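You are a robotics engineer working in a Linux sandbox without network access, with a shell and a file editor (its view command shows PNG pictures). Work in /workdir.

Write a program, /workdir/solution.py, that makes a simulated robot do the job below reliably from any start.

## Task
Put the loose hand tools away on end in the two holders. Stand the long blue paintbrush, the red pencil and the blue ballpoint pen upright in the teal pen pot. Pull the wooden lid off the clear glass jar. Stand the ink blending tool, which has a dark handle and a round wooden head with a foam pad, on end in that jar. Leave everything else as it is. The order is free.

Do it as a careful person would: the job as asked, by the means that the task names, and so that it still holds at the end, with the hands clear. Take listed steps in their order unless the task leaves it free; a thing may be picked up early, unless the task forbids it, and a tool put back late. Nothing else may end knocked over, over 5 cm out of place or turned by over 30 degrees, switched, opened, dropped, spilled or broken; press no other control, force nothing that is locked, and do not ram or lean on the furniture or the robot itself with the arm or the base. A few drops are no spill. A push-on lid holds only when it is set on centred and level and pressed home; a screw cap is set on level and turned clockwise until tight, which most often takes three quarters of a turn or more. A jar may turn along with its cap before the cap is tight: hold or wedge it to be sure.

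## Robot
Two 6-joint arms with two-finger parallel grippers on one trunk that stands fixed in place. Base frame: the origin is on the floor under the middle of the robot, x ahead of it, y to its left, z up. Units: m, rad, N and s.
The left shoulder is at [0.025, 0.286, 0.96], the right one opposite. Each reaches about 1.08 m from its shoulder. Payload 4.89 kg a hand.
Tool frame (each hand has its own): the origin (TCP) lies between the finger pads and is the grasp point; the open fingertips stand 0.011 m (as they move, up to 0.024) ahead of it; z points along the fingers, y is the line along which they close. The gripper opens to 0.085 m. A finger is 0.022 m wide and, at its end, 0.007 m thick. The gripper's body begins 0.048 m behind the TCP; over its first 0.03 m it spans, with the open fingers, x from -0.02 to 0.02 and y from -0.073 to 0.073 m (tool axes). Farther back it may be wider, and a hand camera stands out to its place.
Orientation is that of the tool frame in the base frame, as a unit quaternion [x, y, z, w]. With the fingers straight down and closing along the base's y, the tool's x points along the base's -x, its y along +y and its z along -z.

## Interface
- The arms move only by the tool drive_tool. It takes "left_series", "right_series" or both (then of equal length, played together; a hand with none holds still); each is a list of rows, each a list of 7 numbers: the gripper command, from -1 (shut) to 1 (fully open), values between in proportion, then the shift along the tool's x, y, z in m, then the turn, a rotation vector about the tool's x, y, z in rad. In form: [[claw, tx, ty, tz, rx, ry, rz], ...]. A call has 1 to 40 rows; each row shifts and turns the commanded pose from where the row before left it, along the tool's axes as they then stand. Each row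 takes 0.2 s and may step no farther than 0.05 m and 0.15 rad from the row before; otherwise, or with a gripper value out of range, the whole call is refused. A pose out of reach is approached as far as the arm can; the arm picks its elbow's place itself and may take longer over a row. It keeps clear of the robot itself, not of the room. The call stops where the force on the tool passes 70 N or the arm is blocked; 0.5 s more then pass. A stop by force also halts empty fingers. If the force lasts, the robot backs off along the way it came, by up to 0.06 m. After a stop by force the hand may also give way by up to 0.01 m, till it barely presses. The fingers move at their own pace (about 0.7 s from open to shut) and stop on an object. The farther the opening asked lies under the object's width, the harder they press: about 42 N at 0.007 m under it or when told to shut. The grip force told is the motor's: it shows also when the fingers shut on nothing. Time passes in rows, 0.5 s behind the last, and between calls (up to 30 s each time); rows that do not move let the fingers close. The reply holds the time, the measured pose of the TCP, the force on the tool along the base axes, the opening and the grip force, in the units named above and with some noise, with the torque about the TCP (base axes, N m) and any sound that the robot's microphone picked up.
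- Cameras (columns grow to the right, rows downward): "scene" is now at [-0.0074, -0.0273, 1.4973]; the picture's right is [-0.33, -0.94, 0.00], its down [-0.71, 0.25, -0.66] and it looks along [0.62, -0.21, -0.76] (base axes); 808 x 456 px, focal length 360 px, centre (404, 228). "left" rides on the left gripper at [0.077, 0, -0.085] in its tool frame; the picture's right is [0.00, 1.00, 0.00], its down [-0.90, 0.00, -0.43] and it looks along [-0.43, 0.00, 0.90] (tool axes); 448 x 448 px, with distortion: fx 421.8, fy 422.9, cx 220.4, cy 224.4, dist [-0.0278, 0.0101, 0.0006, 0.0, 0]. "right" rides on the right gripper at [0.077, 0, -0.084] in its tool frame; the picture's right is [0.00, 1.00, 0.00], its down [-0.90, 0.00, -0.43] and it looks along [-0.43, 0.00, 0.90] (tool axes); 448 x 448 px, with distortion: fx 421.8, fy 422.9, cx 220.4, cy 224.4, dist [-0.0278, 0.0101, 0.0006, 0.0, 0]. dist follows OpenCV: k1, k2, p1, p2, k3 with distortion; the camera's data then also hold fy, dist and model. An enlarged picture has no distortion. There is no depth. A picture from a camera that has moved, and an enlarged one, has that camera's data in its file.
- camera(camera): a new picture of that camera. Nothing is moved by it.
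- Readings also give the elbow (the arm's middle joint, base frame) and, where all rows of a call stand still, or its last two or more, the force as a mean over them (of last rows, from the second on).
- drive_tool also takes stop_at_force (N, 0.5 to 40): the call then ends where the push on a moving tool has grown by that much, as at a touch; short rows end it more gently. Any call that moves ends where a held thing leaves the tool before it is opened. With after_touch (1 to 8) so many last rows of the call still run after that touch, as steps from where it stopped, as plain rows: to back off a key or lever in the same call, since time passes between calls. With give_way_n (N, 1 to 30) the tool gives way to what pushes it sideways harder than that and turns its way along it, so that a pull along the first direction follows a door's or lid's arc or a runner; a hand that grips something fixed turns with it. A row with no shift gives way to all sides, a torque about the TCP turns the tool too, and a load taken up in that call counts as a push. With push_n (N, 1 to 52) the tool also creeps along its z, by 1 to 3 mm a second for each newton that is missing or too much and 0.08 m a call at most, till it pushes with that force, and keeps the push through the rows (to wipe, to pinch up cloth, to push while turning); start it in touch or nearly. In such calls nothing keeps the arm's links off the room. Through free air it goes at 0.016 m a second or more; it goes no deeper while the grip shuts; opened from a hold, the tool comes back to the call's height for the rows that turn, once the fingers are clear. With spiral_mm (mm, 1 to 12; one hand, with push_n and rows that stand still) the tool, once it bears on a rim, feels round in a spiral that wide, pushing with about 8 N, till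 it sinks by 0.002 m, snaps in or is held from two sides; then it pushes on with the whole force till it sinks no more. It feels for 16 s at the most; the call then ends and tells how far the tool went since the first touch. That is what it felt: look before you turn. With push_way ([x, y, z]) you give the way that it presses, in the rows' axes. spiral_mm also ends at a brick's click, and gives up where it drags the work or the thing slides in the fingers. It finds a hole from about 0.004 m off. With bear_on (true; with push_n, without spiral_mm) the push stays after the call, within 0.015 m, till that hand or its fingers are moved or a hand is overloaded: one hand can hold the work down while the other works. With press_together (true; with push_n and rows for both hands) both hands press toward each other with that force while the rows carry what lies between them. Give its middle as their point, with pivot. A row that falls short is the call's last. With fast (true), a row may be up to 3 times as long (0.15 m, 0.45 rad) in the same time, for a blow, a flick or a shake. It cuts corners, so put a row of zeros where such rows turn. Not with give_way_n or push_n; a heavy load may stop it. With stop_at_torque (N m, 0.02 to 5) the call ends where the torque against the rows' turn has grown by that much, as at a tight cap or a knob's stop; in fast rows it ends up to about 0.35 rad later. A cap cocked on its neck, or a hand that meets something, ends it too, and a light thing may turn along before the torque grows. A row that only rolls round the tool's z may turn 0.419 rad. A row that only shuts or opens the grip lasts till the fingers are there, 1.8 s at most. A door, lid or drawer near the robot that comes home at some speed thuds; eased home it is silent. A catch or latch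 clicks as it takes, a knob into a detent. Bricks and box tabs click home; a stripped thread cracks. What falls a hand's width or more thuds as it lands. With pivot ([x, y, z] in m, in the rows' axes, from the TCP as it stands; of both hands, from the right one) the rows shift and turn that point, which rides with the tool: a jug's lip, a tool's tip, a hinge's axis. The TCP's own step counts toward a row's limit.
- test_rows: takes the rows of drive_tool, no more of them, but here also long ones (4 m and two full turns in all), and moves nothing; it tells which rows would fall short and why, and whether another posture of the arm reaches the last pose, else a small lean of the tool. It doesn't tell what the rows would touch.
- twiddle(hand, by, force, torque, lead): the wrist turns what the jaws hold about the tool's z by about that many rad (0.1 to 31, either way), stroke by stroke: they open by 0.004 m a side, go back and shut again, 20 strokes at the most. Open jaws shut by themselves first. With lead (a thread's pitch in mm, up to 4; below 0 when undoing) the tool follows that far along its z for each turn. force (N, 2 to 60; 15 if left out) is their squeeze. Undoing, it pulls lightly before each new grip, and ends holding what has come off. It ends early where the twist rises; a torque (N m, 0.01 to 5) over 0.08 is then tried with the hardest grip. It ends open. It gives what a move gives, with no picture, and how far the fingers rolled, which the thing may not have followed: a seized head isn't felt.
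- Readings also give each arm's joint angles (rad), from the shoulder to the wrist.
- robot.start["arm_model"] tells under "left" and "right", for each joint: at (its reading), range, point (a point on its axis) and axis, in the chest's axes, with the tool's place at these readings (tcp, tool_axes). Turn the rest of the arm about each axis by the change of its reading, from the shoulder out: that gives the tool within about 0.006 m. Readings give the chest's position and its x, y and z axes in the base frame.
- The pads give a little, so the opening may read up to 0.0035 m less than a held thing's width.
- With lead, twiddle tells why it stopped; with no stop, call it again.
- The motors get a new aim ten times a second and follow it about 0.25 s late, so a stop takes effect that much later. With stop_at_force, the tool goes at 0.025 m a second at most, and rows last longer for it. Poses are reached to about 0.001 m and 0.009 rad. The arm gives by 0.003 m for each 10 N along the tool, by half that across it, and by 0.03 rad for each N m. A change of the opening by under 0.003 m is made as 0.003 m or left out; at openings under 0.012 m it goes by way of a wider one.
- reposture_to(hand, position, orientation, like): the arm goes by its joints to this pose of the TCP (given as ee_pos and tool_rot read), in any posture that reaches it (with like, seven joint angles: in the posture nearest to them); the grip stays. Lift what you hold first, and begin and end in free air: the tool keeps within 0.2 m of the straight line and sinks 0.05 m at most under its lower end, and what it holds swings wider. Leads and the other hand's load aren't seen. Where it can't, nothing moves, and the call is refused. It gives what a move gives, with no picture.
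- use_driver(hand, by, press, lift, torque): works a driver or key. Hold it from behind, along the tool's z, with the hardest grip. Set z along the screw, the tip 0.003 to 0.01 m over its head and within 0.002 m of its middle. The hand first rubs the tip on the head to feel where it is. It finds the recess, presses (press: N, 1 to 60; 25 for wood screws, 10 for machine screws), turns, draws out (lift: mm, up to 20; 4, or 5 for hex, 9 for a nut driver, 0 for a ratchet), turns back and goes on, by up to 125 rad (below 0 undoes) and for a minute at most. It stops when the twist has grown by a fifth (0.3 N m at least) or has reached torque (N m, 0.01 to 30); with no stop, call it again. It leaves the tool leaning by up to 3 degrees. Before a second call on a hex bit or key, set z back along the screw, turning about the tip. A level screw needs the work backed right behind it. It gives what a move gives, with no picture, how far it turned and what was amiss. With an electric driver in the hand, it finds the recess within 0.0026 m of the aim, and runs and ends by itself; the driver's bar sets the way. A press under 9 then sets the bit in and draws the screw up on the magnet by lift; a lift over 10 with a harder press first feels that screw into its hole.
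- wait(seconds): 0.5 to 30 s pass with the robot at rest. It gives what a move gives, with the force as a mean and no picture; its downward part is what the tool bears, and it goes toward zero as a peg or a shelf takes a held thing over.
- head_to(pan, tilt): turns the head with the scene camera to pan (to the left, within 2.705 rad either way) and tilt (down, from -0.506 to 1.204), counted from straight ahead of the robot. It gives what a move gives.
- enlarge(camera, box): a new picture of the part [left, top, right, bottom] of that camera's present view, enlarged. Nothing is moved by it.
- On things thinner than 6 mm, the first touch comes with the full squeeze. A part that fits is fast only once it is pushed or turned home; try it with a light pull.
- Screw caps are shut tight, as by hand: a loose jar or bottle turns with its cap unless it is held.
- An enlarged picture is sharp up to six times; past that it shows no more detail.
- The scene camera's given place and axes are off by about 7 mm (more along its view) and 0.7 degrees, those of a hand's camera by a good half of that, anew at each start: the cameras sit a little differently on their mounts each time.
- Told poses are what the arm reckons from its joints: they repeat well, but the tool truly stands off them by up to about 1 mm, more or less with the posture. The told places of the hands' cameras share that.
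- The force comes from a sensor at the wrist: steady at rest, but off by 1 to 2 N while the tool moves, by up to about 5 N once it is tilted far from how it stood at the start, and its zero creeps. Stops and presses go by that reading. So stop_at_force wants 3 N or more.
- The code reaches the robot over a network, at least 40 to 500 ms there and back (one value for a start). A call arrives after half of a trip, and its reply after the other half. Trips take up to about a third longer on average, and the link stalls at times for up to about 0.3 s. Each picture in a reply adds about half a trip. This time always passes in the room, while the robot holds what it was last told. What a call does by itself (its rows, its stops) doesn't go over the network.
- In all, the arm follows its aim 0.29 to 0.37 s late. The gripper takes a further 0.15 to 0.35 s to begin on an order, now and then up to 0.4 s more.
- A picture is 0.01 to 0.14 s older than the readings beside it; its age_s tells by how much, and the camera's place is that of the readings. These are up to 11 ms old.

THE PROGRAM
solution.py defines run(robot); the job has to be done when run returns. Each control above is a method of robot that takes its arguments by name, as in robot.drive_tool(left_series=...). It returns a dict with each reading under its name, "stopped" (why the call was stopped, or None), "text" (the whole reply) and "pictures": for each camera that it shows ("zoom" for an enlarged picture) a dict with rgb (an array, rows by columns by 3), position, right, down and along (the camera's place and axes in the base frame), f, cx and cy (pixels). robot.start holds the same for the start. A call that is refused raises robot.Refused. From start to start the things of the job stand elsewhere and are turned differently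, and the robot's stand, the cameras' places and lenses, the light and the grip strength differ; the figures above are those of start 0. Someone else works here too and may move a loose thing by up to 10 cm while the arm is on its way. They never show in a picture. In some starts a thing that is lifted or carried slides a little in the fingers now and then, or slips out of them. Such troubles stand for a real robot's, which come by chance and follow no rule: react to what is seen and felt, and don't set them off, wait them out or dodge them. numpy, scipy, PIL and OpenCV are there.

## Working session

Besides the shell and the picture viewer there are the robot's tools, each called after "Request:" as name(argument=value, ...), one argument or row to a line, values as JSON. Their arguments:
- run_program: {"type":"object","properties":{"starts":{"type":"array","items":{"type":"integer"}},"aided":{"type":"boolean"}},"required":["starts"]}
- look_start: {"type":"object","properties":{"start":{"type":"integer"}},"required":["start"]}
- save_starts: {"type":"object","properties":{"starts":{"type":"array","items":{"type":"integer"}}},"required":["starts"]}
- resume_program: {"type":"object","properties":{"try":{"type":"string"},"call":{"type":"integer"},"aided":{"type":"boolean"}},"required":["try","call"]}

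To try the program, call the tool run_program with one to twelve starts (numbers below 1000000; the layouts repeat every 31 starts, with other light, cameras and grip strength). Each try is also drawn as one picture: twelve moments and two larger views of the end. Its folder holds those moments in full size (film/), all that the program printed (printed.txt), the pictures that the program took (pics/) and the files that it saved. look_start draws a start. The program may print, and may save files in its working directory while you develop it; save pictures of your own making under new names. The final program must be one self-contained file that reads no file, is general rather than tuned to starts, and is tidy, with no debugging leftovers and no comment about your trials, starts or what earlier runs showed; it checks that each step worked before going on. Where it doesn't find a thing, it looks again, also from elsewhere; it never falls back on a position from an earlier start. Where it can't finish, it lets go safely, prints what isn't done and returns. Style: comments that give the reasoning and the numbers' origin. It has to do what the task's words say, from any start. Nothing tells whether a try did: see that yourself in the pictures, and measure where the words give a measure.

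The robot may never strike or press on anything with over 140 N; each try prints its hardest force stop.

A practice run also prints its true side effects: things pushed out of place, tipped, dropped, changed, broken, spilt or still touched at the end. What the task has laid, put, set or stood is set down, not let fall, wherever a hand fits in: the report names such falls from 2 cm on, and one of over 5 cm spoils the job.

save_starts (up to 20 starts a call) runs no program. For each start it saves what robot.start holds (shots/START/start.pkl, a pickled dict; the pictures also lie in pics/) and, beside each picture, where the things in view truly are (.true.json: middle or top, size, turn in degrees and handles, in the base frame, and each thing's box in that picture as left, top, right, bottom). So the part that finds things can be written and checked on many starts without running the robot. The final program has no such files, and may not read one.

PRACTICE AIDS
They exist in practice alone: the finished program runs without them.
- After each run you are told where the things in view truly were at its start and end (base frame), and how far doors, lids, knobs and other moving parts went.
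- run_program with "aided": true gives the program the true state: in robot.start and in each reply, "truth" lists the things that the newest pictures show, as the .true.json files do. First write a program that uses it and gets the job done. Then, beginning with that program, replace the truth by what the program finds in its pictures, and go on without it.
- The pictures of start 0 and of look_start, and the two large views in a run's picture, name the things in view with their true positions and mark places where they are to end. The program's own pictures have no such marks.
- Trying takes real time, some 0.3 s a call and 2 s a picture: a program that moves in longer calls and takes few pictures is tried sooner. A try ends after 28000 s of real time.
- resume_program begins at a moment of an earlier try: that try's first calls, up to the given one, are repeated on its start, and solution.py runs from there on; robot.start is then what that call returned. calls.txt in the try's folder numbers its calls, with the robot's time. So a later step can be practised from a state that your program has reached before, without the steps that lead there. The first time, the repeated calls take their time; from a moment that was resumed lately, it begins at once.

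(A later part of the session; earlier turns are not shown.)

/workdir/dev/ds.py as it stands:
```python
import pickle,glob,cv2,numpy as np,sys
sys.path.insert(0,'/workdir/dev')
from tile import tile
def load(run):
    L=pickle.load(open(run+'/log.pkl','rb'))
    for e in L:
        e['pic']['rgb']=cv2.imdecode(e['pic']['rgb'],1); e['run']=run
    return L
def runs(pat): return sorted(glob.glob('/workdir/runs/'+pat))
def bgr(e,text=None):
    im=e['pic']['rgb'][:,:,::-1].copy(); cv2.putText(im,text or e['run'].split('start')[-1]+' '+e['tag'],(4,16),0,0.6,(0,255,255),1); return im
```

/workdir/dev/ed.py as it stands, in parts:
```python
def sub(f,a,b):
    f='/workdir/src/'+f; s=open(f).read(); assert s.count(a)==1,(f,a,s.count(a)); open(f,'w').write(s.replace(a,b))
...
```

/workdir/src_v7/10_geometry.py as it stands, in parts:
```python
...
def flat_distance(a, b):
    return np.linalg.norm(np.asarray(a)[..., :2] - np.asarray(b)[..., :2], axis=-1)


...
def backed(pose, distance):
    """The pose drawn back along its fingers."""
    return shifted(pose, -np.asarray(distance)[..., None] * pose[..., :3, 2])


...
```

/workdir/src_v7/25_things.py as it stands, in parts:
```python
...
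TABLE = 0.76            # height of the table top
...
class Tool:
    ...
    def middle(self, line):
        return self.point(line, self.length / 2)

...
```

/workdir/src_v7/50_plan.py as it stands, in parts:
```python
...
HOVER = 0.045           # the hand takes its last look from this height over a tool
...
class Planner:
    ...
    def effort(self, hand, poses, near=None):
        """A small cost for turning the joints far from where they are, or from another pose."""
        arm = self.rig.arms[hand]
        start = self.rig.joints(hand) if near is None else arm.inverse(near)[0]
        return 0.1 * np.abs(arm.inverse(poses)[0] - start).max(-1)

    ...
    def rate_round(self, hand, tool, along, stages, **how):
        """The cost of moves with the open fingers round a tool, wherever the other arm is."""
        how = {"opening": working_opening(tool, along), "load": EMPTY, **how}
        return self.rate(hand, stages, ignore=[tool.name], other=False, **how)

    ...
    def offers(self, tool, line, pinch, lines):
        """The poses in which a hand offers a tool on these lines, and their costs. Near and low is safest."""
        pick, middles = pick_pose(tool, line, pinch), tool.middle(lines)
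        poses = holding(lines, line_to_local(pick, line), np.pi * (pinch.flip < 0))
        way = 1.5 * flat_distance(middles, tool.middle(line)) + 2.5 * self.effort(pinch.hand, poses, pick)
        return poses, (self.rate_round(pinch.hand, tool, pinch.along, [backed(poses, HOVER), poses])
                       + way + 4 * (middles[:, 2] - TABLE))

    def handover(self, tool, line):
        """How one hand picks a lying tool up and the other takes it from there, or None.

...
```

```bash
cd /workdir; cat dev/loadstat.py; cat dev/build.sh; cat dev/why.py; wc -l dev/sim.py; cat dev/sim.py
```

```text
import glob,pickle,numpy as np
F=glob.glob('/tmp/load_*.pkl'); L=[e for f in F for e in pickle.load(open(f,'rb'))]
for k in sorted({e[0] for e in L}):
    a=np.array([e[1:] for e in L if e[0]==k]); a=a[a[:,3]>.03]
    print('%-6s s/run %.1f  mid-edge pct5/25/50 %s  <8cm %.0f%%  height 50/90 %s'%(k,len(a)*.2/len(F),np.percentile(a[:,0],[5,25,50]).round(3),100*np.mean(a[:,0]<.08),np.percentile(a[:,2],[50,90]).round(3)))
#!/bin/bash
# build.sh [dev]: solution.py from src (with the logging wrapper if "dev")
cd /workdir; cat src/*.py > solution.py; [ "$1" = dev ] && cat dev/wrap.py >> solution.py; python -c "exec(open('solution.py').read())" && wc -l solution.py
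import sys,glob
n=int(sys.argv[2]) if len(sys.argv)>2 else 6
for run in sorted(glob.glob('/workdir/runs/'+sys.argv[1]+'*')):
    L=open(run+'/trace.txt').read().split('\n')
    for i,l in enumerate(L):
        if 'TROUBLE' in l and 'TROUBLE' not in L[i-1]:
            print('==',run.split('/')[-1])
            for x in [x for x in L[max(0,i-2*n):i+1] if 'force on the tool' not in x][-n-1:]: print('  ',x[:150])
97 dev/sim.py
"""kinematic stand-in: whole job with true perception; reports troubles, least clearances, loaded times"""
exec(open('/workdir/dev/lib.py').read())
import os,json,pickle,types,io,traceback
class Fake:
    class Refused(Exception): pass
    def __init__(s,start): s.start=start; s.r=dict(start); s.t=0; s.bad=[]; s.loaded={}; s.sweep={}; s.guard=0; s.log=[]
    def test_rows(s,**k): return {'text':'ok'}
    def drive_tool(s,left_series=None,right_series=None,**o):
        hand='left' if left_series else 'right'; rows=np.array(left_series or right_series); rig=s.rig
        assert len(rows)<=40 and np.linalg.norm(rows[:,1:4],axis=1).max()<=.05 and np.linalg.norm(rows[:,4:],axis=1).max()<=.15
        P=rig.pose(hand); path=[]
        for r in rows:
            M=np.eye(4); M[:3,:3]=Rotation.from_rotvec(r[4:]).as_matrix(); M[:3,3]=r[1:4]; P=P@M; path.append(P)
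        q,ok=rig.arms[hand].inverse(np.array(path)); s.t+=.2*len(rows)+.8
        st='/'.join(f.name for f in traceback.extract_stack() if f.name in ('open_jar','lay_lid','return_jar','pick','take','grasp','insert','let_go','watch','check_holder','inspect','park','travel','take_jar','confirm'))
        if len(rig.load[hand]): k=s.job.held[hand][0].name[:4]+('P' if 'grasp' in st else '') if hand in s.job.held else 'lid'; s.loaded[k]=s.loaded.get(k,0)+.2*len(rows)*(np.abs(rows[:,1:]).max()>0)
        if 'travel' in st and 'park' not in st:
            qq=np.vstack([rig.arms[hand].inverse(rig.pose(hand))[0],q]); c,rr=rig.body(hand,qq)
            sw=(flat_distance(c[1:],c[:-1])*rig.room.in_doubt(c[1:],rr,[n for n in rig.room.cans if n!='lid'])).max(-1).sum(); k=st.replace('/travel','').split('/')[-1]
            s.sweep[k]=s.sweep.get(k,0)+sw; s.guard+=bool(o)
        if len(rig.load[hand]) and np.abs(rows[:,1:]).max()>0 and os.environ.get('LOAD'):
            k=(s.job.held[hand][0].name[:4]+('P' if 'take' not in st and 'insert' not in st else '')) if hand in s.job.held else 'lid'
            for P_ in path:
                c=to_base(P_,rig.load[hand][:,:3]); s.log.append((k,c[:,0].mean()-rig.room.edge,c[:,0].min()-rig.room.edge,c[:,2].min()-TABLE,flat_distance(c[0],rig.room.cans['jar' if 'ink' in k else 'pot'].centre)))
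        lim=rig.arms[hand].limits; over=np.maximum(lim[:,0]-q,q-lim[:,1]).max()
        if over>.03: s.bad.append('limit %.2f j%d %s'%(over,np.maximum(lim[:,0]-q,q-lim[:,1]).max(0).argmax(),st))
        w=(rows[0,0]+1)/2*.085; r=dict(s.r); 
        if w>0: r[hand+'_grip_width']=w
        g=spheres_gap(*rig.arms[hand].spheres(q,gripper_spheres(rig.width(hand))),*rig.body(OTHER[hand],loaded=False)).min()
        if g<.003: s.bad.append('arms %.0f %s'%(g*1000,st))
        ig=[s.job.now]+['jar']*('jar' in st)+['lid']*('lay_lid' in st)
        g=rig.clearance(hand,q,load=EMPTY,ignore=ig,low=True,other=False).min()
        if g<-.001: s.bad.append('room %.0f %s %s'%(g*1000,s.job.now,st))
        r.update({hand+'_joint angles':np.insert(q[-1],2,0),hand+'_ee_pos':P[:3,3],hand+'_tool_rot':Rotation.from_matrix(P[:3,:3]).as_quat(),'stopped':None})
        s.r=r; return r
def truth(s):
    T={}
    for c in ('scene','left','right'):
        for t in json.load(open(f'/workdir/shots/{s}/pics/000_{c}.true.json'))['things']: T[t['name']]=t
    return T
def main(seed):
    if os.environ.get('OLD'):
        tv=Rig.travel.__dict__.get('o',Rig.travel)
        def travel0(s,h,g,pace=1.0,slides=(),low=False): return tv(s,h,g,pace,slides,True)
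        travel0.o=tv; Rig.travel=travel0
    s=seed%31; T=truth(s); rnd=np.random.default_rng(seed)
    robot=Fake(pickle.load(open(f'/workdir/shots/{s}/start.pkl','rb'))); job=Job(robot); room,rig,eyes=job.room,job.rig,job.eyes; robot.rig=rig; robot.job=job; job.now=''
    room.edge=T['ink blending tool']['centre'][0]-0.165+rnd.normal(0,.004); room.back=room.edge+0.28
    room.put_can('pot',np.array(T['teal pen pot']['centre'])); room.put_can('jar',np.array(T['glass storage jar']['centre']),True)
    for n,tool in TN.items(): room.tools[tool.name]=(tool,true_line(T[n]))
    moved=''
    if seed>=31:      # someone has moved a thing
        for _ in range(300):
            n=rnd.choice(list(room.tools)+list(room.cans)); d=rnd.uniform(.04,.1)*heading(rnd.uniform(0,7))
            if n in room.cans:
                c=room.cans[n].centre+d
                if room.free_radius(c,[n])>.05: room.put_can(n,c,n=='jar'); moved=n; break
            else:
                tool,l=room.tools[n]; l=tool.lying(tool.middle(l)+d,azimuth_of(l.axis)+rnd.normal(0,.3))
                if room.free_radius(tool.points(l),[n]).min()>.02: room.tools[n]=tool,l; moved=n; break
    eyes.head_shift=np.zeros(3); eyes.survey=lambda:None; pic0=types.SimpleNamespace(erase=lambda *a:0)
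    eyes.snap=lambda h:types.SimpleNamespace(position=to_base(rig.pose(h),CAMERA_PLACE),erase=lambda *a:0); eyes.zoom=lambda p:(robot.bad.append('head view'),pic0)[1]
    def fit_can(pics,kind,near,reach):
        if kind=='closed jar' and reach==.015: return None
        return room.cans[kind.split()[-1]].centre
    eyes.fit_can=fit_can; eyes.spot_tools=lambda *a:{n:l for n,(t,l) in room.tools.items()}
    G=globals(); G['find_again']=lambda p,t,l:(l,1); G['find_held']=lambda p,t,pose,e:(e,1)
    def upright(p,tool,c,e):
        if tool is INK or flat_distance(e.foot,c)>.028: return e,1
        a=heading(azimuth_of(e.axis)+rnd.normal(0,.2)); f=c+FLOOR*UP-.032*a
        return (Line(f,unit(.066*a+.094*UP)),1) if rnd.random()<.07 else (e,1)
    G['find_upright']=upright
    rig.feel=lambda h,goal,last:bool(rig.line(h,goal,.2)) if last else False
    job.set_down=lambda h,pose,w:rig.line(h,pose,.2)
    def eg(h,w,what): robot.r[h+'_grip_width']=w; rig.reading=robot.r
    job.expect_grip=eg
    lg=job.release
    def release(hand,o):
        if hand in job.held and OTHER[hand] not in job.held and job.held[hand][0].name not in room.tools:
            t,l=job.held[hand]; l=line_to_base(rig.pose(hand),l); room.tools[t.name]=t,(l if stands(l) else t.lying(t.middle(l),azimuth_of(l.axis))); robot.bad.append('laid '+t.name)
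        lg(hand,o)
    job.release=release
    pa=job.put_away
    def put_away(tool): job.now=tool.name; pa(tool)
    job.put_away=put_away
    t0=time.process_time(); out=io.StringIO()
    with contextlib.redirect_stdout(out):
        try: job.work()
        except Exception: print(traceback.format_exc()[-600:])
    if os.environ.get('LOAD'): pickle.dump(robot.log,open('/tmp/load_%d.pkl'%seed,'wb'))
    txt=out.getvalue().replace('The job is done.\n','').replace('Could not ','').strip().replace('\n',' || ')
    return '%3d %-6s t%.0f cpu%.0f %s %s %s'%(seed,moved[:6],robot.t,time.process_time()-t0,'guard%d '%robot.guard+' '.join('%s:%.0f'%(k,v*100) for k,v in robot.sweep.items() if v>.01),robot.bad or '',txt[:600])
if __name__=='__main__':
    import multiprocessing as mp
    a=sys.argv[1:]; seeds=range(int(a[1]),int(a[2])) if a[0]=='r' else [int(x) for x in a]
    with mp.Pool(2) as p:
        for o in p.imap(main,seeds): print(o,flush=True)
```

```bash
cd /workdir; cat src/40_vision.py
```

```text
# ---------------------------------------------------------------------------------------------
# Vision. Things are found by laying their known shapes into a picture and scoring the fit.
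# ---------------------------------------------------------------------------------------------

WOOD = np.array([190, 143, 86])         # the table's colour in a camera without a cast


def ramp(value, low, high):
    return np.clip((value - low) / (high - low), 0, 1)


def climb(score, start, steps, rounds=14):
    """The peak of a score near a start, by ever finer grids. Returns the place and its score."""
    place, steps = np.array(start, float), np.array(steps, float)
    grid = np.array(list(itertools.product((0, -1, 1, -2, 2), repeat=len(place))))
    for _ in range(rounds):
        scores = score(place + grid * steps)
        best = np.argmax(scores)
        place += grid[best] * steps
        if np.abs(grid[best]).max() < 2:
            steps *= 0.7
    return place, float(scores[best])


def best_of(fits):
    """Of pairs of a place and its score, the one that scores highest."""
    return max(fits, key=lambda fit: fit[1])


def wood_colour(rgb):
    """The colour of the table in a picture that shows much of it. Nothing else as large is as warm."""
    pixels = rgb[::4, ::4].reshape(-1, 3).astype(float)
    warmth = pixels[:, 0] - pixels[:, 2]
    return np.median(pixels[warmth >= 0.7 * max(np.percentile(warmth, 90), 0)], 0)


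class Camera:
    """The geometry of a picture without distortion."""

    def __init__(self, data, shift=(0, 0, 0), turn=(0, 0, 0)):
        """`shift` and `turn` (base axes) correct the place and the axes that the picture tells."""
        self.position = np.add(data["position"], shift)
        self.axes = Rotation.from_rotvec(turn).apply(unit([data["right"], data["down"], data["along"]]))
        self.f, self.centre = data["f"], np.array([data["cx"], data["cy"]])
        self.size = np.array(data["rgb"].shape[1::-1])

    def project(self, points):
        local = (points - self.position) @ self.axes.T
        return self.f * local[..., :2] / np.maximum(local[..., 2:], 1e-3) + self.centre

    def shows(self, points):
        pixels = self.project(points)
        return np.all((pixels >= 1) & (pixels < self.size - 1), -1)

    def pixel_size(self, points):
        return np.linalg.norm(points - self.position, axis=-1) / self.f


class Picture(Camera):
    """A picture, split into layers that tell from 0 to 1 how well each pixel has a colour."""

    def __init__(self, data, wood, shift=(0, 0, 0), turn=(0, 0, 0)):
        """`wood` is the table's colour in this camera. It takes the camera's colour cast out."""
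        super().__init__(data, shift, turn)
        rgb = np.ascontiguousarray(data["rgb"])
        if data.get("dist") is not None:
            ideal = np.array([[self.f, 0, self.centre[0]], [0, self.f, self.centre[1]], [0, 0, 1]])
            lens = ideal.copy()
            lens[1, 1] = data.get("fy", self.f)
            rgb = cv2.undistort(rgb, lens, np.array(data["dist"], float), None, ideal)
        self.rgb = cv2.GaussianBlur((rgb * WOOD / wood).astype(np.float32), (0, 0), 0.7)
        r, g, b = np.moveaxis(self.rgb, -1, 0)

        def over(first, second):
            return (first - second) / (first + second + 20)     # 20 calms the grain in the dark

        # The wood in this very picture sets the scale of brightness, and its hue is the mark for
        # the lid's. Glare adds white, which leaves this hue as it is.
        hue = cv2.GaussianBlur(g - b, (0, 0), 1) / np.maximum(cv2.GaussianBlur(r - b, (0, 0), 1), 10)
        self.wood = (over(r, b) > 0.2) & (hue > 0.4) & (hue < 0.8) & (r > 110)
        top = self.wood & (r - b > 70)          # the floor is wood too, but duller
        wood_hue, wood_red = (np.median(hue[top]), np.median(r[top])) if top.sum() > 500 else (0.55, WOOD[0])
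        self.light = self.rgb.max(-1) / wood_red
        saturation = np.ptp(self.rgb, axis=-1) / (self.rgb.max(-1) + 10)

        # Each ramp runs between the values of a thing's own pixels and those of its surroundings.
        greener = 0.4 * np.maximum(g - r, 0)    # the shade in the pot is bluish too, but greener
        blue = ramp(over(b, r), -0.02, 0.12) * ramp(over(b, g + greener), 0.0, 0.07)
        reddish = np.maximum(ramp(over(r, g), 0.2, 0.3), ramp((r - g) / wood_red, 0.13, 0.2))
        red = ramp(hue, 0.42, 0.3) * reddish
        dark = ramp(self.light, 0.55, 0.35)
        grey = ramp(saturation, 0.42, 0.25)
        teal = ramp(over(g, r), 0.02, 0.1) * ramp(over(b, g), 0.1, 0.05) * ramp(g / wood_red, 0.68, 0.55)
        yellower = hue - wood_hue
        lid_wood = ramp(yellower, 0.015, 0.05) * ramp(yellower, 0.2, 0.15) * ramp(over(r, b), 0.15, 0.22)
        navy = np.maximum(blue, dark)           # the ink tool's handle looks black where it mirrors the wood
        self.layers = np.stack([blue, red, dark, grey, teal, lid_wood, navy, np.ones_like(r)])

    def sample(self, stack, layer, points):
        """The values at these points in space, each from its layer of a stack; 0 out of view."""
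        pixels = np.rint(self.project(points)).astype(int)
        inside = np.clip(pixels, 0, self.size - 1)
        return stack[layer, inside[..., 1], inside[..., 0]] * np.all(inside == pixels, -1)

    def hide(self, outline):
        """Count what lies within the outline of these points as out of view."""
        hull = cv2.convexHull(np.clip(self.project(outline), -9999, 9999).astype(np.int32))
        for layer in self.layers:
            cv2.fillConvexPoly(layer, hull, 0)

    def erase(self, tool, line):
        """Take a tool's colour out of the picture, so that no other tool is found there."""
        ends = tool.points(line, 2)
        width = (2 * tool.girth + 0.005) / self.pixel_size(ends[1])
        first, last = np.clip(self.project(ends), -9999, 9999).astype(int).tolist()
        for layer in (tool.colour, NAVY):
            cv2.line(self.layers[layer], first, last, 0, int(np.clip(width, 1, 200)))


def rod_stencil(tool, spacing):
    """Each band of colour on the rod's near side and not beside it; the main colour nowhere else.

    The brush's thin foot shows only faintly, so the stencil reaches farther past that end.
    """
    for along in np.arange(spacing / 2 - 0.024, tool.length + 0.012, spacing):
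        radius = tool.radius(along)
        layer, weight = next((band[2:] for band in tool.bands if band[0] <= along < band[1]), (None, 0))
        if layer != tool.colour:
            yield along, radius, 0, 0, tool.colour, -1
        for side in (-1, 1) if weight else ():
            yield along, 0.87 * radius, 0.5 * side * radius, 0, layer, weight / 2
            yield along, 0, side * (radius + 0.0025), 0, layer, -weight / 2


def ink_stencil(tool):
    """The round bulb, the neck, and the dark edge of the foam under the light head, from any side."""
    bulb = tool.radius(tool.grip)
    for angle in circle(12):
        across, up = np.sin(angle), np.cos(angle)
        yield tool.grip, 0, (bulb - 0.002) * across, (bulb - 0.002) * up, NAVY, 0.6
        yield tool.grip, 0, bulb / 2 * across, bulb / 2 * up, BLUE, 0.3
        if up > -0.6:
            yield tool.grip, 0, (bulb + 0.003) * across, (bulb + 0.003) * up, NAVY, -1
    for along, side in itertools.product(np.arange(0.036, 0.057, 0.004), (-1, 1)):
        yield along, 0, side * (tool.radius(along) - 0.002), 0, NAVY, 0.5
        yield along, 0, side * (tool.radius(along) + 0.003), 0, NAVY, -0.5
    for angle in np.linspace(-0.9, 0.9, 7):
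        toward, aside = tool.girth * np.cos(angle), tool.girth * np.sin(angle)
        for along, weight in ((0.002, 0.7), (0.0045, 0.7), (0.013, -0.7), (0.02, -0.7)):
            yield along, toward, aside, 0, DARK, weight


@functools.cache
def stencil(tool, spacing):
    """Test points round a tool, each with the layer that it is read from and its weight.

    A point is given by its distances along the tool, out toward the camera, sideways, and square
    to the line of sight toward the tool's top.
    """
    rows = np.array(list(ink_stencil(tool) if tool is INK else rod_stencil(tool, spacing)))
    return rows[:, :4], rows[:, 4].astype(int), rows[:, 5]


def tool_fit(picture, tool, lines, spacing=0.002, part=(-1, 1)):
    """How well the tool is seen on each of these lines; 1 is a perfect match.

    Only the `part` between two distances from its foot counts. What is out of view
    counts a little against a line, so that a whole view beats a glimpse.
    """
    places, layer, weight = stencil(tool, spacing)
    weight = weight * (places[:, 0] > part[0]) * (places[:, 0] < part[1])
    foot, axis = np.broadcast_arrays(lines.foot, lines.axis)
    sight = unit(picture.position - tool.middle(lines))
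    side = unit(np.cross(axis, sight))
    directions = np.stack([axis, np.cross(side, axis), side, np.cross(sight, side)], -2)
    points = foot[..., None, :] + places @ directions
    wanted = np.maximum(weight, 0)
    in_view = picture.sample(picture.layers, IN_VIEW, points) @ wanted
    return picture.sample(picture.layers, layer, points) @ weight / (0.7 * in_view + 0.3 * wanted.sum())


def find_lying(picture, tool, low, high):
    """The best line for a tool that lies between two corners of the table, and its score."""
    points = table_grid(low, high, 0.003).reshape(-1, 3) + tool.girth * UP
    seeds = points[picture.sample(picture.layers, tool.colour, points) > 0.5]
    if not len(seeds):
        return None, 0.0
    seeds = seeds[::len(seeds) // 600 + 1]

    # First the direction in which the colour runs on from each seed, as a narrow streak.
    yaws = np.arange(60) * np.pi / 60
    streak = np.linspace(-0.024, 0.024, 9)[:, None, None] * heading(yaws)
    beside = (tool.girth + 0.003) * heading(yaws + np.pi / 2)
    strength = sum(weight * picture.sample(picture.layers, tool.colour,
                                           seeds[:, None, None] + streak + side * beside).mean(1)
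                   for side, weight in ((0, 1), (-1, -0.5), (1, -0.5)))
    picked = []
    for index in np.argsort(-strength.max(1)):
        if len(picked) < 20 and all(flat_distance(seeds[index], seeds[other]) > 0.015 for other in picked):
            picked.append(index)

    # Then the whole tool along each such streak, either way round.
    def score(places, spacing=0.002):
        return tool_fit(picture, tool, tool.lying(on_table(places), places[..., 2]), spacing)

    tries, to_middle = [], tool.length / 2 - np.arange(*tool.bands[0][:2], 0.005)
    for index in picked:
        yaw = yaws[np.argmax(strength[index])] + np.add.outer([0, np.pi], [-0.04, 0, 0.04]).reshape(-1, 1)
        middles = seeds[index] + to_middle[:, None] * heading(yaw)
        middles[..., 2] = yaw
        for places in middles.reshape(2, -1, 3):
            scores = score(places, 0.006)
            tries.append((scores.max(), places[np.argmax(scores)]))
    tries.sort(key=lambda entry: -entry[0])
    place, best = best_of(climb(score, place, (0.0015, 0.0015, 0.015)) for _, place in tries[:4])
    return tool.lying(on_table(place), place[2]), best


def silhouette(picture, centres, bottom, top):
    """The outline of upright cans as the camera sees it, between two heights over the table.

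    Returns points (14 along the base's near side, 6 up, 22 along the top's far side, 6 down), the
    outward direction at each and its share of the outline's length.
    """
    sight = picture.position - centres
    half = np.arccos(np.minimum(CAN_RADIUS / np.linalg.norm(sight[..., :2], axis=-1, keepdims=True), 1))
    near, far, upward = np.linspace(-1, 1, 14), np.linspace(-1, 1, 22), np.linspace(bottom, top, 8)[1:-1]
    ends = half * np.ones(len(upward))
    angles = np.concatenate([half * near, ends, np.pi + (np.pi - half) * far, -ends], -1)
    heights = np.concatenate([0 * near + bottom, upward, 0 * far + top, upward[::-1]])
    points = centres[..., None, :] + CAN_RADIUS * heading(azimuth_of(sight)[..., None] + angles)
    points += heights[:, None] * UP
    outward = np.cross(np.roll(points, -1, -2) - np.roll(points, 1, -2), picture.position - points)
    length = np.linalg.norm(outward, axis=-1)
    return points, unit(outward), length / length.sum(-1, keepdims=True)


def can_fit(picture, centres, layer, bottom, top, sure=None):
    """How well a colour fills the outline of an upright can and ends there.

    If the colour may fade toward the base, it has to show only from the height `sure` up.
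    """
    def mean(points, share):
        return dot(picture.sample(picture.layers, layer, points), share)

    core = centres[..., None, :] + top * UP
    blur = 2 * picture.pixel_size(core)[..., None]          # an edge reaches two pixels to each side
    points, outward, share = silhouette(picture, centres, sure or bottom, top)
    inside = sum(mean(where, share) for where in (points - blur * outward, points - 2 * blur * outward,
                                                  (points + core) / 2))
    points, outward, share = silhouette(picture, centres, bottom, top)
    return inside / 3 - sum(mean(points + out * blur * outward, share) for out in (1, 2)) / 2


def lid_fit(picture, centres, top):
    """How well the lid's rim is seen, with its top at this height over the table."""
    return can_fit(picture, centres, LID_WOOD, top - LID_RIM, top)


def glass_fit(picture, centres):
    """How much of the clear jar's outline is a little darker inside than outside.

    The glass takes 0.1 to 0.4 of the light where it is seen at a glancing angle: at the sides, and
    from above at the rim. The wood's grain steps both ways and so cancels out.
    """
    points, outward, share = silhouette(picture, centres, 0, HEIGHT["jar"])
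    steep = unit(picture.position - centres)[..., 2:] ** 4
    share = share * (np.repeat([1, 1.5, 0, 1.5], [14, 6, 22, 6]) + steep * np.repeat([0, 1, 0], [20, 22, 6]))
    total = 0
    for out, inward in ((0.0015, 0.0015), (0.003, 0.0045)):
        outer = picture.sample(picture.light[None], 0, points + out * outward)
        inner = picture.sample(picture.light[None], 0, points - inward * outward)
        taken = 1 - inner / np.maximum(outer, 0.01)
        total = total + dot(np.clip(taken / 0.12, -1, 1) * ramp(taken, 0.55, 0.4), share)
    return total / (2 * share.sum(-1))


def find_centre(picture, fit, low, high, step=0.004):
    """The point between two corners of the table at which a fit is best, and its score."""
    grid = table_grid(low, high, step)
    scores = np.zeros(grid.shape[:2])
    for row, centres, seen in zip(scores, grid, picture.shows(grid + 0.05 * UP)):
        row[seen] = fit(picture, centres[seen])
    peaks = np.flatnonzero(scores == ndimage.maximum_filter(scores, 7))
    peaks = peaks[np.argsort(-scores.ravel()[peaks])[:3]]
    place, best = best_of(climb(lambda places: fit(picture, on_table(places)), start[:2], [step / 3] * 2, 10)
                          for start in grid.reshape(-1, 3)[peaks])
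    return on_table(place), best


def find_standing(picture, tool, low, high):
    """The best line for a tool that stands on the table between two corners, and its score."""
    def fit(picture, feet):
        return tool_fit(picture, tool, Line(feet, UP), 0.004)

    foot, best = find_centre(picture, fit, low, high)
    return Line(foot, UP), best


def find_again(picture, tool, line):
    """The line of a tool that is expected on this one, from a view of part of it, and its score."""
    if stands(line):
        return find_standing(picture, tool, line.foot - 0.012, line.foot + 0.012)
    middle, yaw = tool.middle(line), azimuth_of(line.axis)

    def lines(places):
        return tool.lying(middle + places[..., :1] * heading(yaw + np.pi / 2), yaw + places[..., 1])

    places = np.stack(combinations(np.arange(-0.012, 0.0121, 0.002), np.arange(-0.09, 0.1, 0.03)), -1)
    start = places[np.argmax(tool_fit(picture, tool, lines(places)))]
    place, best = climb(lambda places: tool_fit(picture, tool, lines(places)), start, (0.001, 0.01), 8)
    return lines(place), best


def find_held(picture, tool, pose, expected):
    """The line of a held tool in the hand's frame, and its score.

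    Between the flat pads it can only slide along them and swing about their closing direction.
    """
    half, tip = tool.girth + 0.012, tip_ahead(2 * tool.radius(tool.grip))
    fingers = np.stack(combinations((-0.013, 0.013), (-half, half), (-0.1, tip + 0.002)), -1)
    picture.hide(to_base(pose, fingers))
    grip = dot(0.01 * UP - expected.foot, expected.axis)
    across = np.cross([0, 1, 0], expected.axis)

    def local(places):
        slide, shift, swing = np.moveaxis(places[..., None], -2, 0)
        axis = np.cos(swing) * expected.axis + np.sin(swing) * across
        return Line(tool.point(expected, grip) + shift * across - (grip + slide) * axis, axis)

    def fit(places, spacing=0.002):
        return tool_fit(picture, tool, line_to_base(pose, local(places)), spacing, (-1, tool.bands[0][1]))

    def score(places, spacing=0.002):
        # Its weight draws it out of the fingers. A faint foot must not pass for a slide the other way.
        slide, shift = places[..., 0], places[..., 1]
        return fit(places, spacing) - 10 * np.maximum(-slide, 0) - 3 * np.abs(shift)

    slides = np.arange(-0.016, tool.length - grip + 0.01, 0.004)
    places = np.stack(combinations(slides, np.linspace(-0.012, 0.012, 9), np.linspace(-0.8, 0.8, 65)), -1)
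    place, _ = climb(score, places[np.argmax(score(places, 0.006))], (0.002, 0.0015, 0.01))
    return local(place), fit(place)


def find_upright(pictures, tool, centre, expected):
    """The line of a tool that stands in the holder at this centre, and its mean score in the pictures."""
    height = HEIGHT[tool.holder]
    part = (height, 1) if tool.holder == "pot" else (-1, 1)      # the pot hides the lower part

    def lines(places):
        foot = on_table(centre[:2] + places[..., :2]) + FLOOR * UP
        return Line(foot, unit(on_table(centre[:2] + places[..., 2:]) + height * UP - foot))

    def fit(places, spacing=0.002):
        return np.mean([tool_fit(picture, tool, lines(places), spacing, part) for picture in pictures], 0)

    def score(places, spacing=0.002):
        at_floor, at_rim = np.linalg.norm(places[..., :2], axis=-1), np.linalg.norm(places[..., 2:], axis=-1)
        outside = np.maximum(np.maximum(at_floor, at_rim) - BORE, 0)
        # Of equal fits, take a rod that rests on the rim, and the one nearest to how it was left.
        loose = np.maximum(BORE - tool.girth - 0.003 - at_rim, 0) * (tool.holder == "pot")
        moved = flat_distance(tool.points(lines(places), 2), tool.points(expected, 2)).sum(-1)
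        return fit(places, spacing) - 30 * outside - 3 * loose - moved

    feet, tops = (np.arange(-0.036, 0.037, step) for step in (0.009, 0.004))
    places = np.array(list(itertools.product(feet, feet, tops, tops)))
    places = places[np.maximum(np.hypot(*places.T[:2]), np.hypot(*places.T[2:])) < BORE + 0.002]
    place, _ = climb(score, places[np.argmax(score(places, 0.006))], (0.003, 0.003, 0.0015, 0.0015), 8)
    return lines(place), fit(place)


def grain(picture, grid, seen, fine):
    """The wood's grain on a grid of the table at even contrast, and where there is wood to be seen."""
    pixels = picture.project(grid).astype(np.float32)
    wood = cv2.erode(picture.wood.astype(np.float32), np.ones((7, 7)), borderValue=0)
    seen = seen * cv2.remap(wood, pixels, None, cv2.INTER_NEAREST)
    shade = cv2.remap(np.log(picture.rgb[..., 1:].sum(-1) + 10), pixels, None, cv2.INTER_LINEAR)

    def mean(image, blur):
        return cv2.GaussianBlur(image * seen, (0, 0), blur) / (cv2.GaussianBlur(seen, (0, 0), blur) + 1e-4)

    band = mean(shade, fine) - mean(shade, 4 * fine)
    return np.dstack([band / np.sqrt(mean(band ** 2, 12) + 1e-5), seen])


def find_mount(views, grid):
    """How a hand's camera sits: the shift and the turn (tool axes) that bring the table's grain
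    into line in all views, and how well it then agrees, from 0 to 1.

    Each view is a picture, the hand's rotation and a mask of the grid, whose step is 0.001 m.
    """
    told_error = np.array([[0.004], [0.007]])       # m and rad; the unknowns are in these units
    points = grid[::2, ::2]

    def laid_over(unknowns, grains):
        layers = []
        for (picture, rotation, _), image in zip(views, grains):
            shift, turn = (unknowns.reshape(2, 3) * told_error) @ rotation.T
            rays = (points - picture.position - shift) @ Rotation.from_rotvec(turn).as_matrix()
            told = picture.position + rays * (TABLE - picture.position[2]) / rays[..., 2:]
            cells = ((told - grid[0, 0]) / 0.001)[..., [1, 0]].astype(np.float32)
            layers.append(cv2.remap(image, cells, None, cv2.INTER_LINEAR))
        values, seen = np.moveaxis(layers, -1, 0)
        return values, seen > 0.99

    def agreement(unknowns, grains):
        values, seen = laid_over(unknowns, grains)
        values, pairs = values * seen, np.sum(seen.sum(0) ** 2) - seen.sum()
        return (np.sum(values.sum(0) ** 2) - np.sum(values ** 2)) / (pairs + 1000)

    def differences(unknowns, grains, seen):
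        values = laid_over(unknowns, grains)[0]
        # The unknowns themselves are added, to keep near 0 what the views leave open.
        return np.append((values - (values * seen).sum(0) / np.maximum(seen.sum(0), 1))[seen], 4 * unknowns)

    coarse, fine = ([grain(picture, grid, mask, blur) for picture, _, mask in views] for blur in (3, 1.2))
    starts = [np.array([x, y, 0, 0, 0, 0]) for x, y in itertools.product(np.linspace(-3, 3, 9), repeat=2)]
    unknowns = max(starts, key=lambda start: agreement(start, coarse))
    for grains in [coarse] * 5 + [fine] * 7:                    # steps of Gauss and Newton
        seen = laid_over(unknowns, grains)[1]
        misfit = functools.partial(differences, grains=grains, seen=seen)
        slopes = [(misfit(unknowns + step) - misfit(unknowns - step)) / 0.1 for step in 0.05 * np.eye(6)]
        unknowns = unknowns - np.linalg.lstsq(np.transpose(slopes), misfit(unknowns), rcond=None)[0]
    return unknowns.reshape(2, 3) * told_error, agreement(unknowns, fine)
```

```bash
cd /workdir; export OMP_NUM_THREADS=1 OPENBLAS_NUM_THREADS=1; nproc; cp -r src src_v8; cat dev/lib.py | head -20; cd dev; rm -f /tmp/load_*.pkl; time LOAD=1 python sim.py r 0 31 | cut -c1-150; python loadstat.py
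```

```text
1
import glob,sys,time
sys.path.insert(0,'/workdir/dev')
exec(''.join(open(f).read() for f in sorted(glob.glob('/workdir/src/*.py'))))
import ds
from ds import *
np.set_printoptions(precision=3,suppress=True,linewidth=170)
TN={'art brush':BRUSH,'pencil':PENCIL,'pen':PEN,'ink blending tool':INK}
def load(run):
    L=ds.load(run); W={}
    for i,e in enumerate(L):
        e['i']=i; e['id']=run.split('/')[-1].replace('_start','_')+':%d'%i
        if 'cam' not in e: e['cam']='scene' if e['pic']['rgb'].shape[1]>500 else e['tag']; e['head_shift']=None; e['mount']={}
        W.setdefault(e['cam'],[]).append(wood_colour(e['pic']['rgb'])); e['wood']=np.median(W[e['cam']],0)
    return L
def true_line(t):
    tool=TN[t['name']]; yaw=np.radians(t['yaw'])+{'pen':np.pi,'ink blending tool':np.pi/2}.get(t['name'],0)
    return tool.lying(np.array(t['centre']),yaw)
def pic(e):
    if e["cam"]=="scene": return Picture(e["pic"],e['wood']) if e["head_shift"] is None else Picture(e["pic"],e['wood'],e["head_shift"])
    if e['cam'] not in e['mount']: return Picture(e["pic"],e['wood'])
  0        t585 cpu28 guard7 lay_lid:2 pick:2 grasp:6 take:1 insert:3  
  1        t503 cpu19 guard6 grasp:24 insert:3  
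  2        t506 cpu20 guard6 grasp:6 take:23  
  3        t574 cpu28 guard6 open_jar:2 pick:1 grasp:23 take:16 insert:5  
  4        t548 cpu24 guard7 open_jar:2 lay_lid:2 grasp:21 insert:3  
  5        t581 cpu28 guard8 lay_lid:3 pick:4 grasp:1 take:1 insert:2  
  6        t602 cpu27 guard11 inspect:2 lay_lid:4 pick:3 grasp:20 take:7 insert:7  
  7        t520 cpu21 guard6 inspect:1 open_jar:2 pick:3 grasp:9 insert:2  
  8        t522 cpu21 guard10 inspect:1 lay_lid:4 pick:2 grasp:31 insert:5  
  9        t638 cpu23 guard7 open_jar:2 lay_lid:8 grasp:2 take:4 insert:7  
 10        t500 cpu17 guard5 lay_lid:1 take:3 insert:1  
 11        t590 cpu24 guard9 inspect:1 open_jar:2 pick:2 grasp:20 take:1 insert:11  
 12        t508 cpu17 guard7 grasp:11 insert:10  
 13        t535 cpu22 guard8 lay_lid:5 pick:9 grasp:51 insert:4  
 14        t511 cpu15 guard6 lay_lid:7 grasp:3 insert:1  
 15        t561 cpu33 guard8 inspect:1 open_jar:2 lay_lid:4 pick:2 grasp:13 take:2 insert:18  
 16        t649 cpu29 guard9 open_jar:1 lay_lid:5 pick:3 grasp:15 take:2 insert:3  
 17        t661 cpu29 guard11 inspect:2 open_jar:1 pick:4 grasp:14 take:4 insert:30  
 18        t547 cpu24 guard4 open_jar:1 grasp:4 insert:10 check_holder:1  
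 19        t501 cpu18 guard6 lay_lid:5 grasp:32 insert:2  
 20        t570 cpu24 guard6 open_jar:2 pick:1 grasp:12 insert:7  
 21        t504 cpu17 guard8 inspect:1 lay_lid:4 pick:1 grasp:8 insert:3  
 22        t577 cpu23 guard9 inspect:2 lay_lid:7 pick:2 grasp:6 take:2 insert:1 check_holder:2  
 23        t520 cpu22 guard8 lay_lid:6 grasp:10 take:1 insert:3  
 24        t576 cpu20 guard10 inspect:1 pick:10 grasp:21 take:2 insert:3  
 25        t657 cpu26 guard11 inspect:1 open_jar:1 pick:4 grasp:26 take:20 insert:27  
 26        t611 cpu22 guard8 lay_lid:5 insert:5  
 27        t515 cpu21 guard7 open_jar:2 lay_lid:2 grasp:10 take:34 insert:3  
 28        t664 cpu24 guard9 inspect:3 open_jar:2 lay_lid:4 pick:3 grasp:8 take:15 insert:8 check_holder:1  
 29        t702 cpu32 guard10 inspect:4 lay_lid:7 grasp:1 take:20 insert:8  
 30        t545 cpu21 guard6 lay_lid:9 grasp:1 take:13 insert:3  
ink    s/run 5.0  mid-edge pct5/25/50 [0.097 0.106 0.143]  <8cm 2%  height 50/90 [0.148 0.195]
ink P  s/run 5.3  mid-edge pct5/25/50 [0.102 0.131 0.155]  <8cm 0%  height 50/90 [0.051 0.067]
lid    s/run 5.7  mid-edge pct5/25/50 [0.08 0.08 0.12]  <8cm 10%  height 50/90 [0.108 0.149]
pain   s/run 9.1  mid-edge pct5/25/50 [0.074 0.162 0.205]  <8cm 7%  height 50/90 [0.144 0.216]
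painP  s/run 3.4  mid-edge pct5/25/50 [0.071 0.158 0.201]  <8cm 6%  height 50/90 [0.036 0.068]
pen    s/run 5.8  mid-edge pct5/25/50 [0.05  0.099 0.127]  <8cm 20%  height 50/90 [0.238 0.339]
penP   s/run 4.1  mid-edge pct5/25/50 [0.044 0.061 0.101]  <8cm 35%  height 50/90 [0.035 0.058]
penc   s/run 7.7  mid-edge pct5/25/50 [0.052 0.101 0.132]  <8cm 15%  height 50/90 [0.259 0.381]
pencP  s/run 3.6  mid-edge pct5/25/50 [0.043 0.067 0.095]  <8cm 36%  height 50/90 [0.034 0.084]
real	6m6.788s
user	11m11.158s
sys	0m46.570s
```

```bash
cd /workdir; export OMP_NUM_THREADS=1 OPENBLAS_NUM_THREADS=1; python - <<'E'
exec(open('dev/ed.py').read())
sub('src/50_plan.py','''        way = 1.5 * flat_distance(middles, tool.middle(line)) + 2.5 * self.effort(pinch.hand, poses, pick)
        return poses, (self.rate_round(pinch.hand, tool, pinch.along, [backed(poses, HOVER), poses])
                       + way + 4 * (middles[:, 2] - TABLE))
''','''        way = 1.5 * flat_distance(middles, tool.middle(line)) + 2.5 * self.effort(pinch.hand, poses, pick)
        # A rod that slips may roll on for a hand's width, and must not reach the table's edge.
        brink = np.clip(1 - (middles[:, 0] - self.room.edge) / 0.13, 0, 1)
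        return poses, (self.rate_round(pinch.hand, tool, pinch.along, [backed(poses, HOVER), poses])
                       + way + 4 * (middles[:, 2] - TABLE) + 1.5 * brink)
''')
E
cat dev/ed.py; cd dev; rm -f /tmp/load_*.pkl; time LOAD=1 python sim.py r 0 31 | cut -c1-150; python loadstat.py
```

```text
def sub(f,a,b):
    f='/workdir/src/'+f; s=open(f).read(); assert s.count(a)==1,(f,a,s.count(a)); open(f,'w').write(s.replace(a,b))
def between(f,a,b,new):
    """replace from marker a up to (not including) marker b"""
    f='/workdir/src/'+f; s=open(f).read(); assert s.count(a)==1,(f,a,s.count(a)); i=s.index(a); j=s.index(b,i+1) if b else len(s); open(f,'w').write(s[:i]+new+s[j:])
  0        t585 cpu24 guard7 lay_lid:2 pick:2 grasp:6 take:1 insert:3  
  1        t503 cpu18 guard6 grasp:24 insert:3  
  2        t506 cpu17 guard6 grasp:6 take:23  
  3        t574 cpu25 guard6 open_jar:2 pick:1 grasp:23 take:16 insert:5  
  4        t548 cpu22 guard7 open_jar:2 lay_lid:2 grasp:21 insert:3  
  5        t581 cpu28 guard8 lay_lid:3 pick:4 grasp:1 take:1 insert:2  
  6        t602 cpu25 guard11 inspect:2 lay_lid:4 pick:3 grasp:20 take:7 insert:7  
  7        t520 cpu27 guard6 inspect:1 open_jar:2 pick:3 grasp:9 insert:2  
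  8        t522 cpu25 guard10 inspect:1 lay_lid:4 pick:2 grasp:31 insert:5  
  9        t638 cpu34 guard7 open_jar:2 lay_lid:8 grasp:2 take:4 insert:7  
 10        t500 cpu20 guard5 lay_lid:1 take:3 insert:1  
 11        t590 cpu34 guard9 inspect:1 open_jar:2 pick:2 grasp:20 take:1 insert:11  
 12        t508 cpu30 guard7 grasp:11 insert:10  
 13        t535 cpu29 guard8 lay_lid:5 pick:9 grasp:51 insert:4  
 14        t511 cpu20 guard6 lay_lid:7 grasp:3 insert:1  
 15        t561 cpu34 guard8 inspect:1 open_jar:2 lay_lid:4 pick:2 grasp:13 take:2 insert:18  
 16        t649 cpu37 guard9 open_jar:1 lay_lid:5 pick:3 grasp:15 take:2 insert:3  
 17        t661 cpu34 guard11 inspect:2 open_jar:1 pick:4 grasp:14 take:4 insert:30  
 18        t547 cpu35 guard4 open_jar:1 grasp:4 insert:10 check_holder:1  
 19        t501 cpu29 guard6 lay_lid:5 grasp:32 insert:2  
 20        t570 cpu29 guard6 open_jar:2 pick:1 grasp:12 insert:7  
 21        t504 cpu20 guard8 inspect:1 lay_lid:4 pick:1 grasp:8 insert:3  
 22        t577 cpu27 guard9 inspect:2 lay_lid:7 pick:2 grasp:6 take:2 insert:1 check_holder:2  
 23        t520 cpu23 guard8 lay_lid:6 grasp:10 take:1 insert:3  
 24        t576 cpu21 guard10 inspect:1 pick:10 grasp:21 take:2 insert:3  
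 25        t657 cpu28 guard11 inspect:1 open_jar:1 pick:4 grasp:26 take:20 insert:27  
 26        t611 cpu23 guard8 lay_lid:5 insert:5  
 27        t515 cpu21 guard7 open_jar:2 lay_lid:2 grasp:10 take:34 insert:3  
 28        t664 cpu22 guard9 inspect:3 open_jar:2 lay_lid:4 pick:3 grasp:8 take:15 insert:8 check_holder:1  
 29        t702 cpu31 guard10 inspect:4 lay_lid:7 grasp:1 take:20 insert:8  
 30        t545 cpu28 guard6 lay_lid:9 grasp:1 take:13 insert:3  
ink    s/run 5.0  mid-edge pct5/25/50 [0.097 0.106 0.143]  <8cm 2%  height 50/90 [0.148 0.195]
ink P  s/run 5.3  mid-edge pct5/25/50 [0.102 0.131 0.155]  <8cm 0%  height 50/90 [0.051 0.067]
lid    s/run 5.7  mid-edge pct5/25/50 [0.08 0.08 0.12]  <8cm 10%  height 50/90 [0.108 0.149]
pain   s/run 9.1  mid-edge pct5/25/50 [0.074 0.162 0.205]  <8cm 7%  height 50/90 [0.144 0.216]
painP  s/run 3.4  mid-edge pct5/25/50 [0.071 0.158 0.201]  <8cm 6%  height 50/90 [0.036 0.068]
pen    s/run 5.8  mid-edge pct5/25/50 [0.05  0.099 0.127]  <8cm 20%  height 50/90 [0.238 0.339]
penP   s/run 4.1  mid-edge pct5/25/50 [0.044 0.061 0.101]  <8cm 35%  height 50/90 [0.035 0.058]
penc   s/run 7.7  mid-edge pct5/25/50 [0.052 0.101 0.132]  <8cm 15%  height 50/90 [0.259 0.381]
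pencP  s/run 3.6  mid-edge pct5/25/50 [0.043 0.067 0.095]  <8cm 36%  height 50/90 [0.034 0.084]Traceback (most recent call last):
  File "<stdin>", line 2, in <module>
  File "<string>", line 2, in sub
FileNotFoundError: [Errno 2] No such file or directory: '/workdir/src/src/50_plan.py'

real	6m59.747s
user	12m46.342s
sys	0m52.860s
```

```bash
cd /workdir; export OMP_NUM_THREADS=1 OPENBLAS_NUM_THREADS=1; python - <<'E' && cd dev && rm -f /tmp/load_*.pkl && LOAD=1 python sim.py r 0 31 | cut -c1-150 | grep -E "\[|Trace|\|\||stand|pull" ; python loadstat.py
exec(open('dev/ed.py').read())
sub('50_plan.py','''        way = 1.5 * flat_distance(middles, tool.middle(line)) + 2.5 * self.effort(pinch.hand, poses, pick)
        return poses, (self.rate_round(pinch.hand, tool, pinch.along, [backed(poses, HOVER), poses])
                       + way + 4 * (middles[:, 2] - TABLE))
''','''        way = 1.5 * flat_distance(middles, tool.middle(line)) + 2.5 * self.effort(pinch.hand, poses, pick)
        # A rod that slips may roll on for a hand's width, and must not reach the table's edge.
        brink = np.clip(1 - (middles[:, 0] - self.room.edge) / 0.13, 0, 1)
        return poses, (self.rate_round(pinch.hand, tool, pinch.along, [backed(poses, HOVER), poses])
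                       + way + 4 * (middles[:, 2] - TABLE) + 1.5 * brink)
''')
E
```

```text
ink    s/run 5.1  mid-edge pct5/25/50 [0.117 0.151 0.176]  <8cm 1%  height 50/90 [0.152 0.198]
ink P  s/run 5.7  mid-edge pct5/25/50 [0.149 0.155 0.164]  <8cm 0%  height 50/90 [0.05  0.068]
lid    s/run 5.7  mid-edge pct5/25/50 [0.08 0.08 0.12]  <8cm 10%  height 50/90 [0.108 0.149]
pain   s/run 9.2  mid-edge pct5/25/50 [0.075 0.168 0.208]  <8cm 6%  height 50/90 [0.142 0.211]
painP  s/run 3.5  mid-edge pct5/25/50 [0.091 0.157 0.201]  <8cm 4%  height 50/90 [0.036 0.062]
pen    s/run 5.6  mid-edge pct5/25/50 [0.104 0.151 0.16 ]  <8cm 1%  height 50/90 [0.246 0.361]
penP   s/run 5.0  mid-edge pct5/25/50 [0.051 0.108 0.141]  <8cm 16%  height 50/90 [0.038 0.135]
penc   s/run 7.0  mid-edge pct5/25/50 [0.094 0.151 0.164]  <8cm 3%  height 50/90 [0.255 0.368]
pencP  s/run 3.8  mid-edge pct5/25/50 [0.048 0.076 0.113]  <8cm 27%  height 50/90 [0.034 0.057]
```

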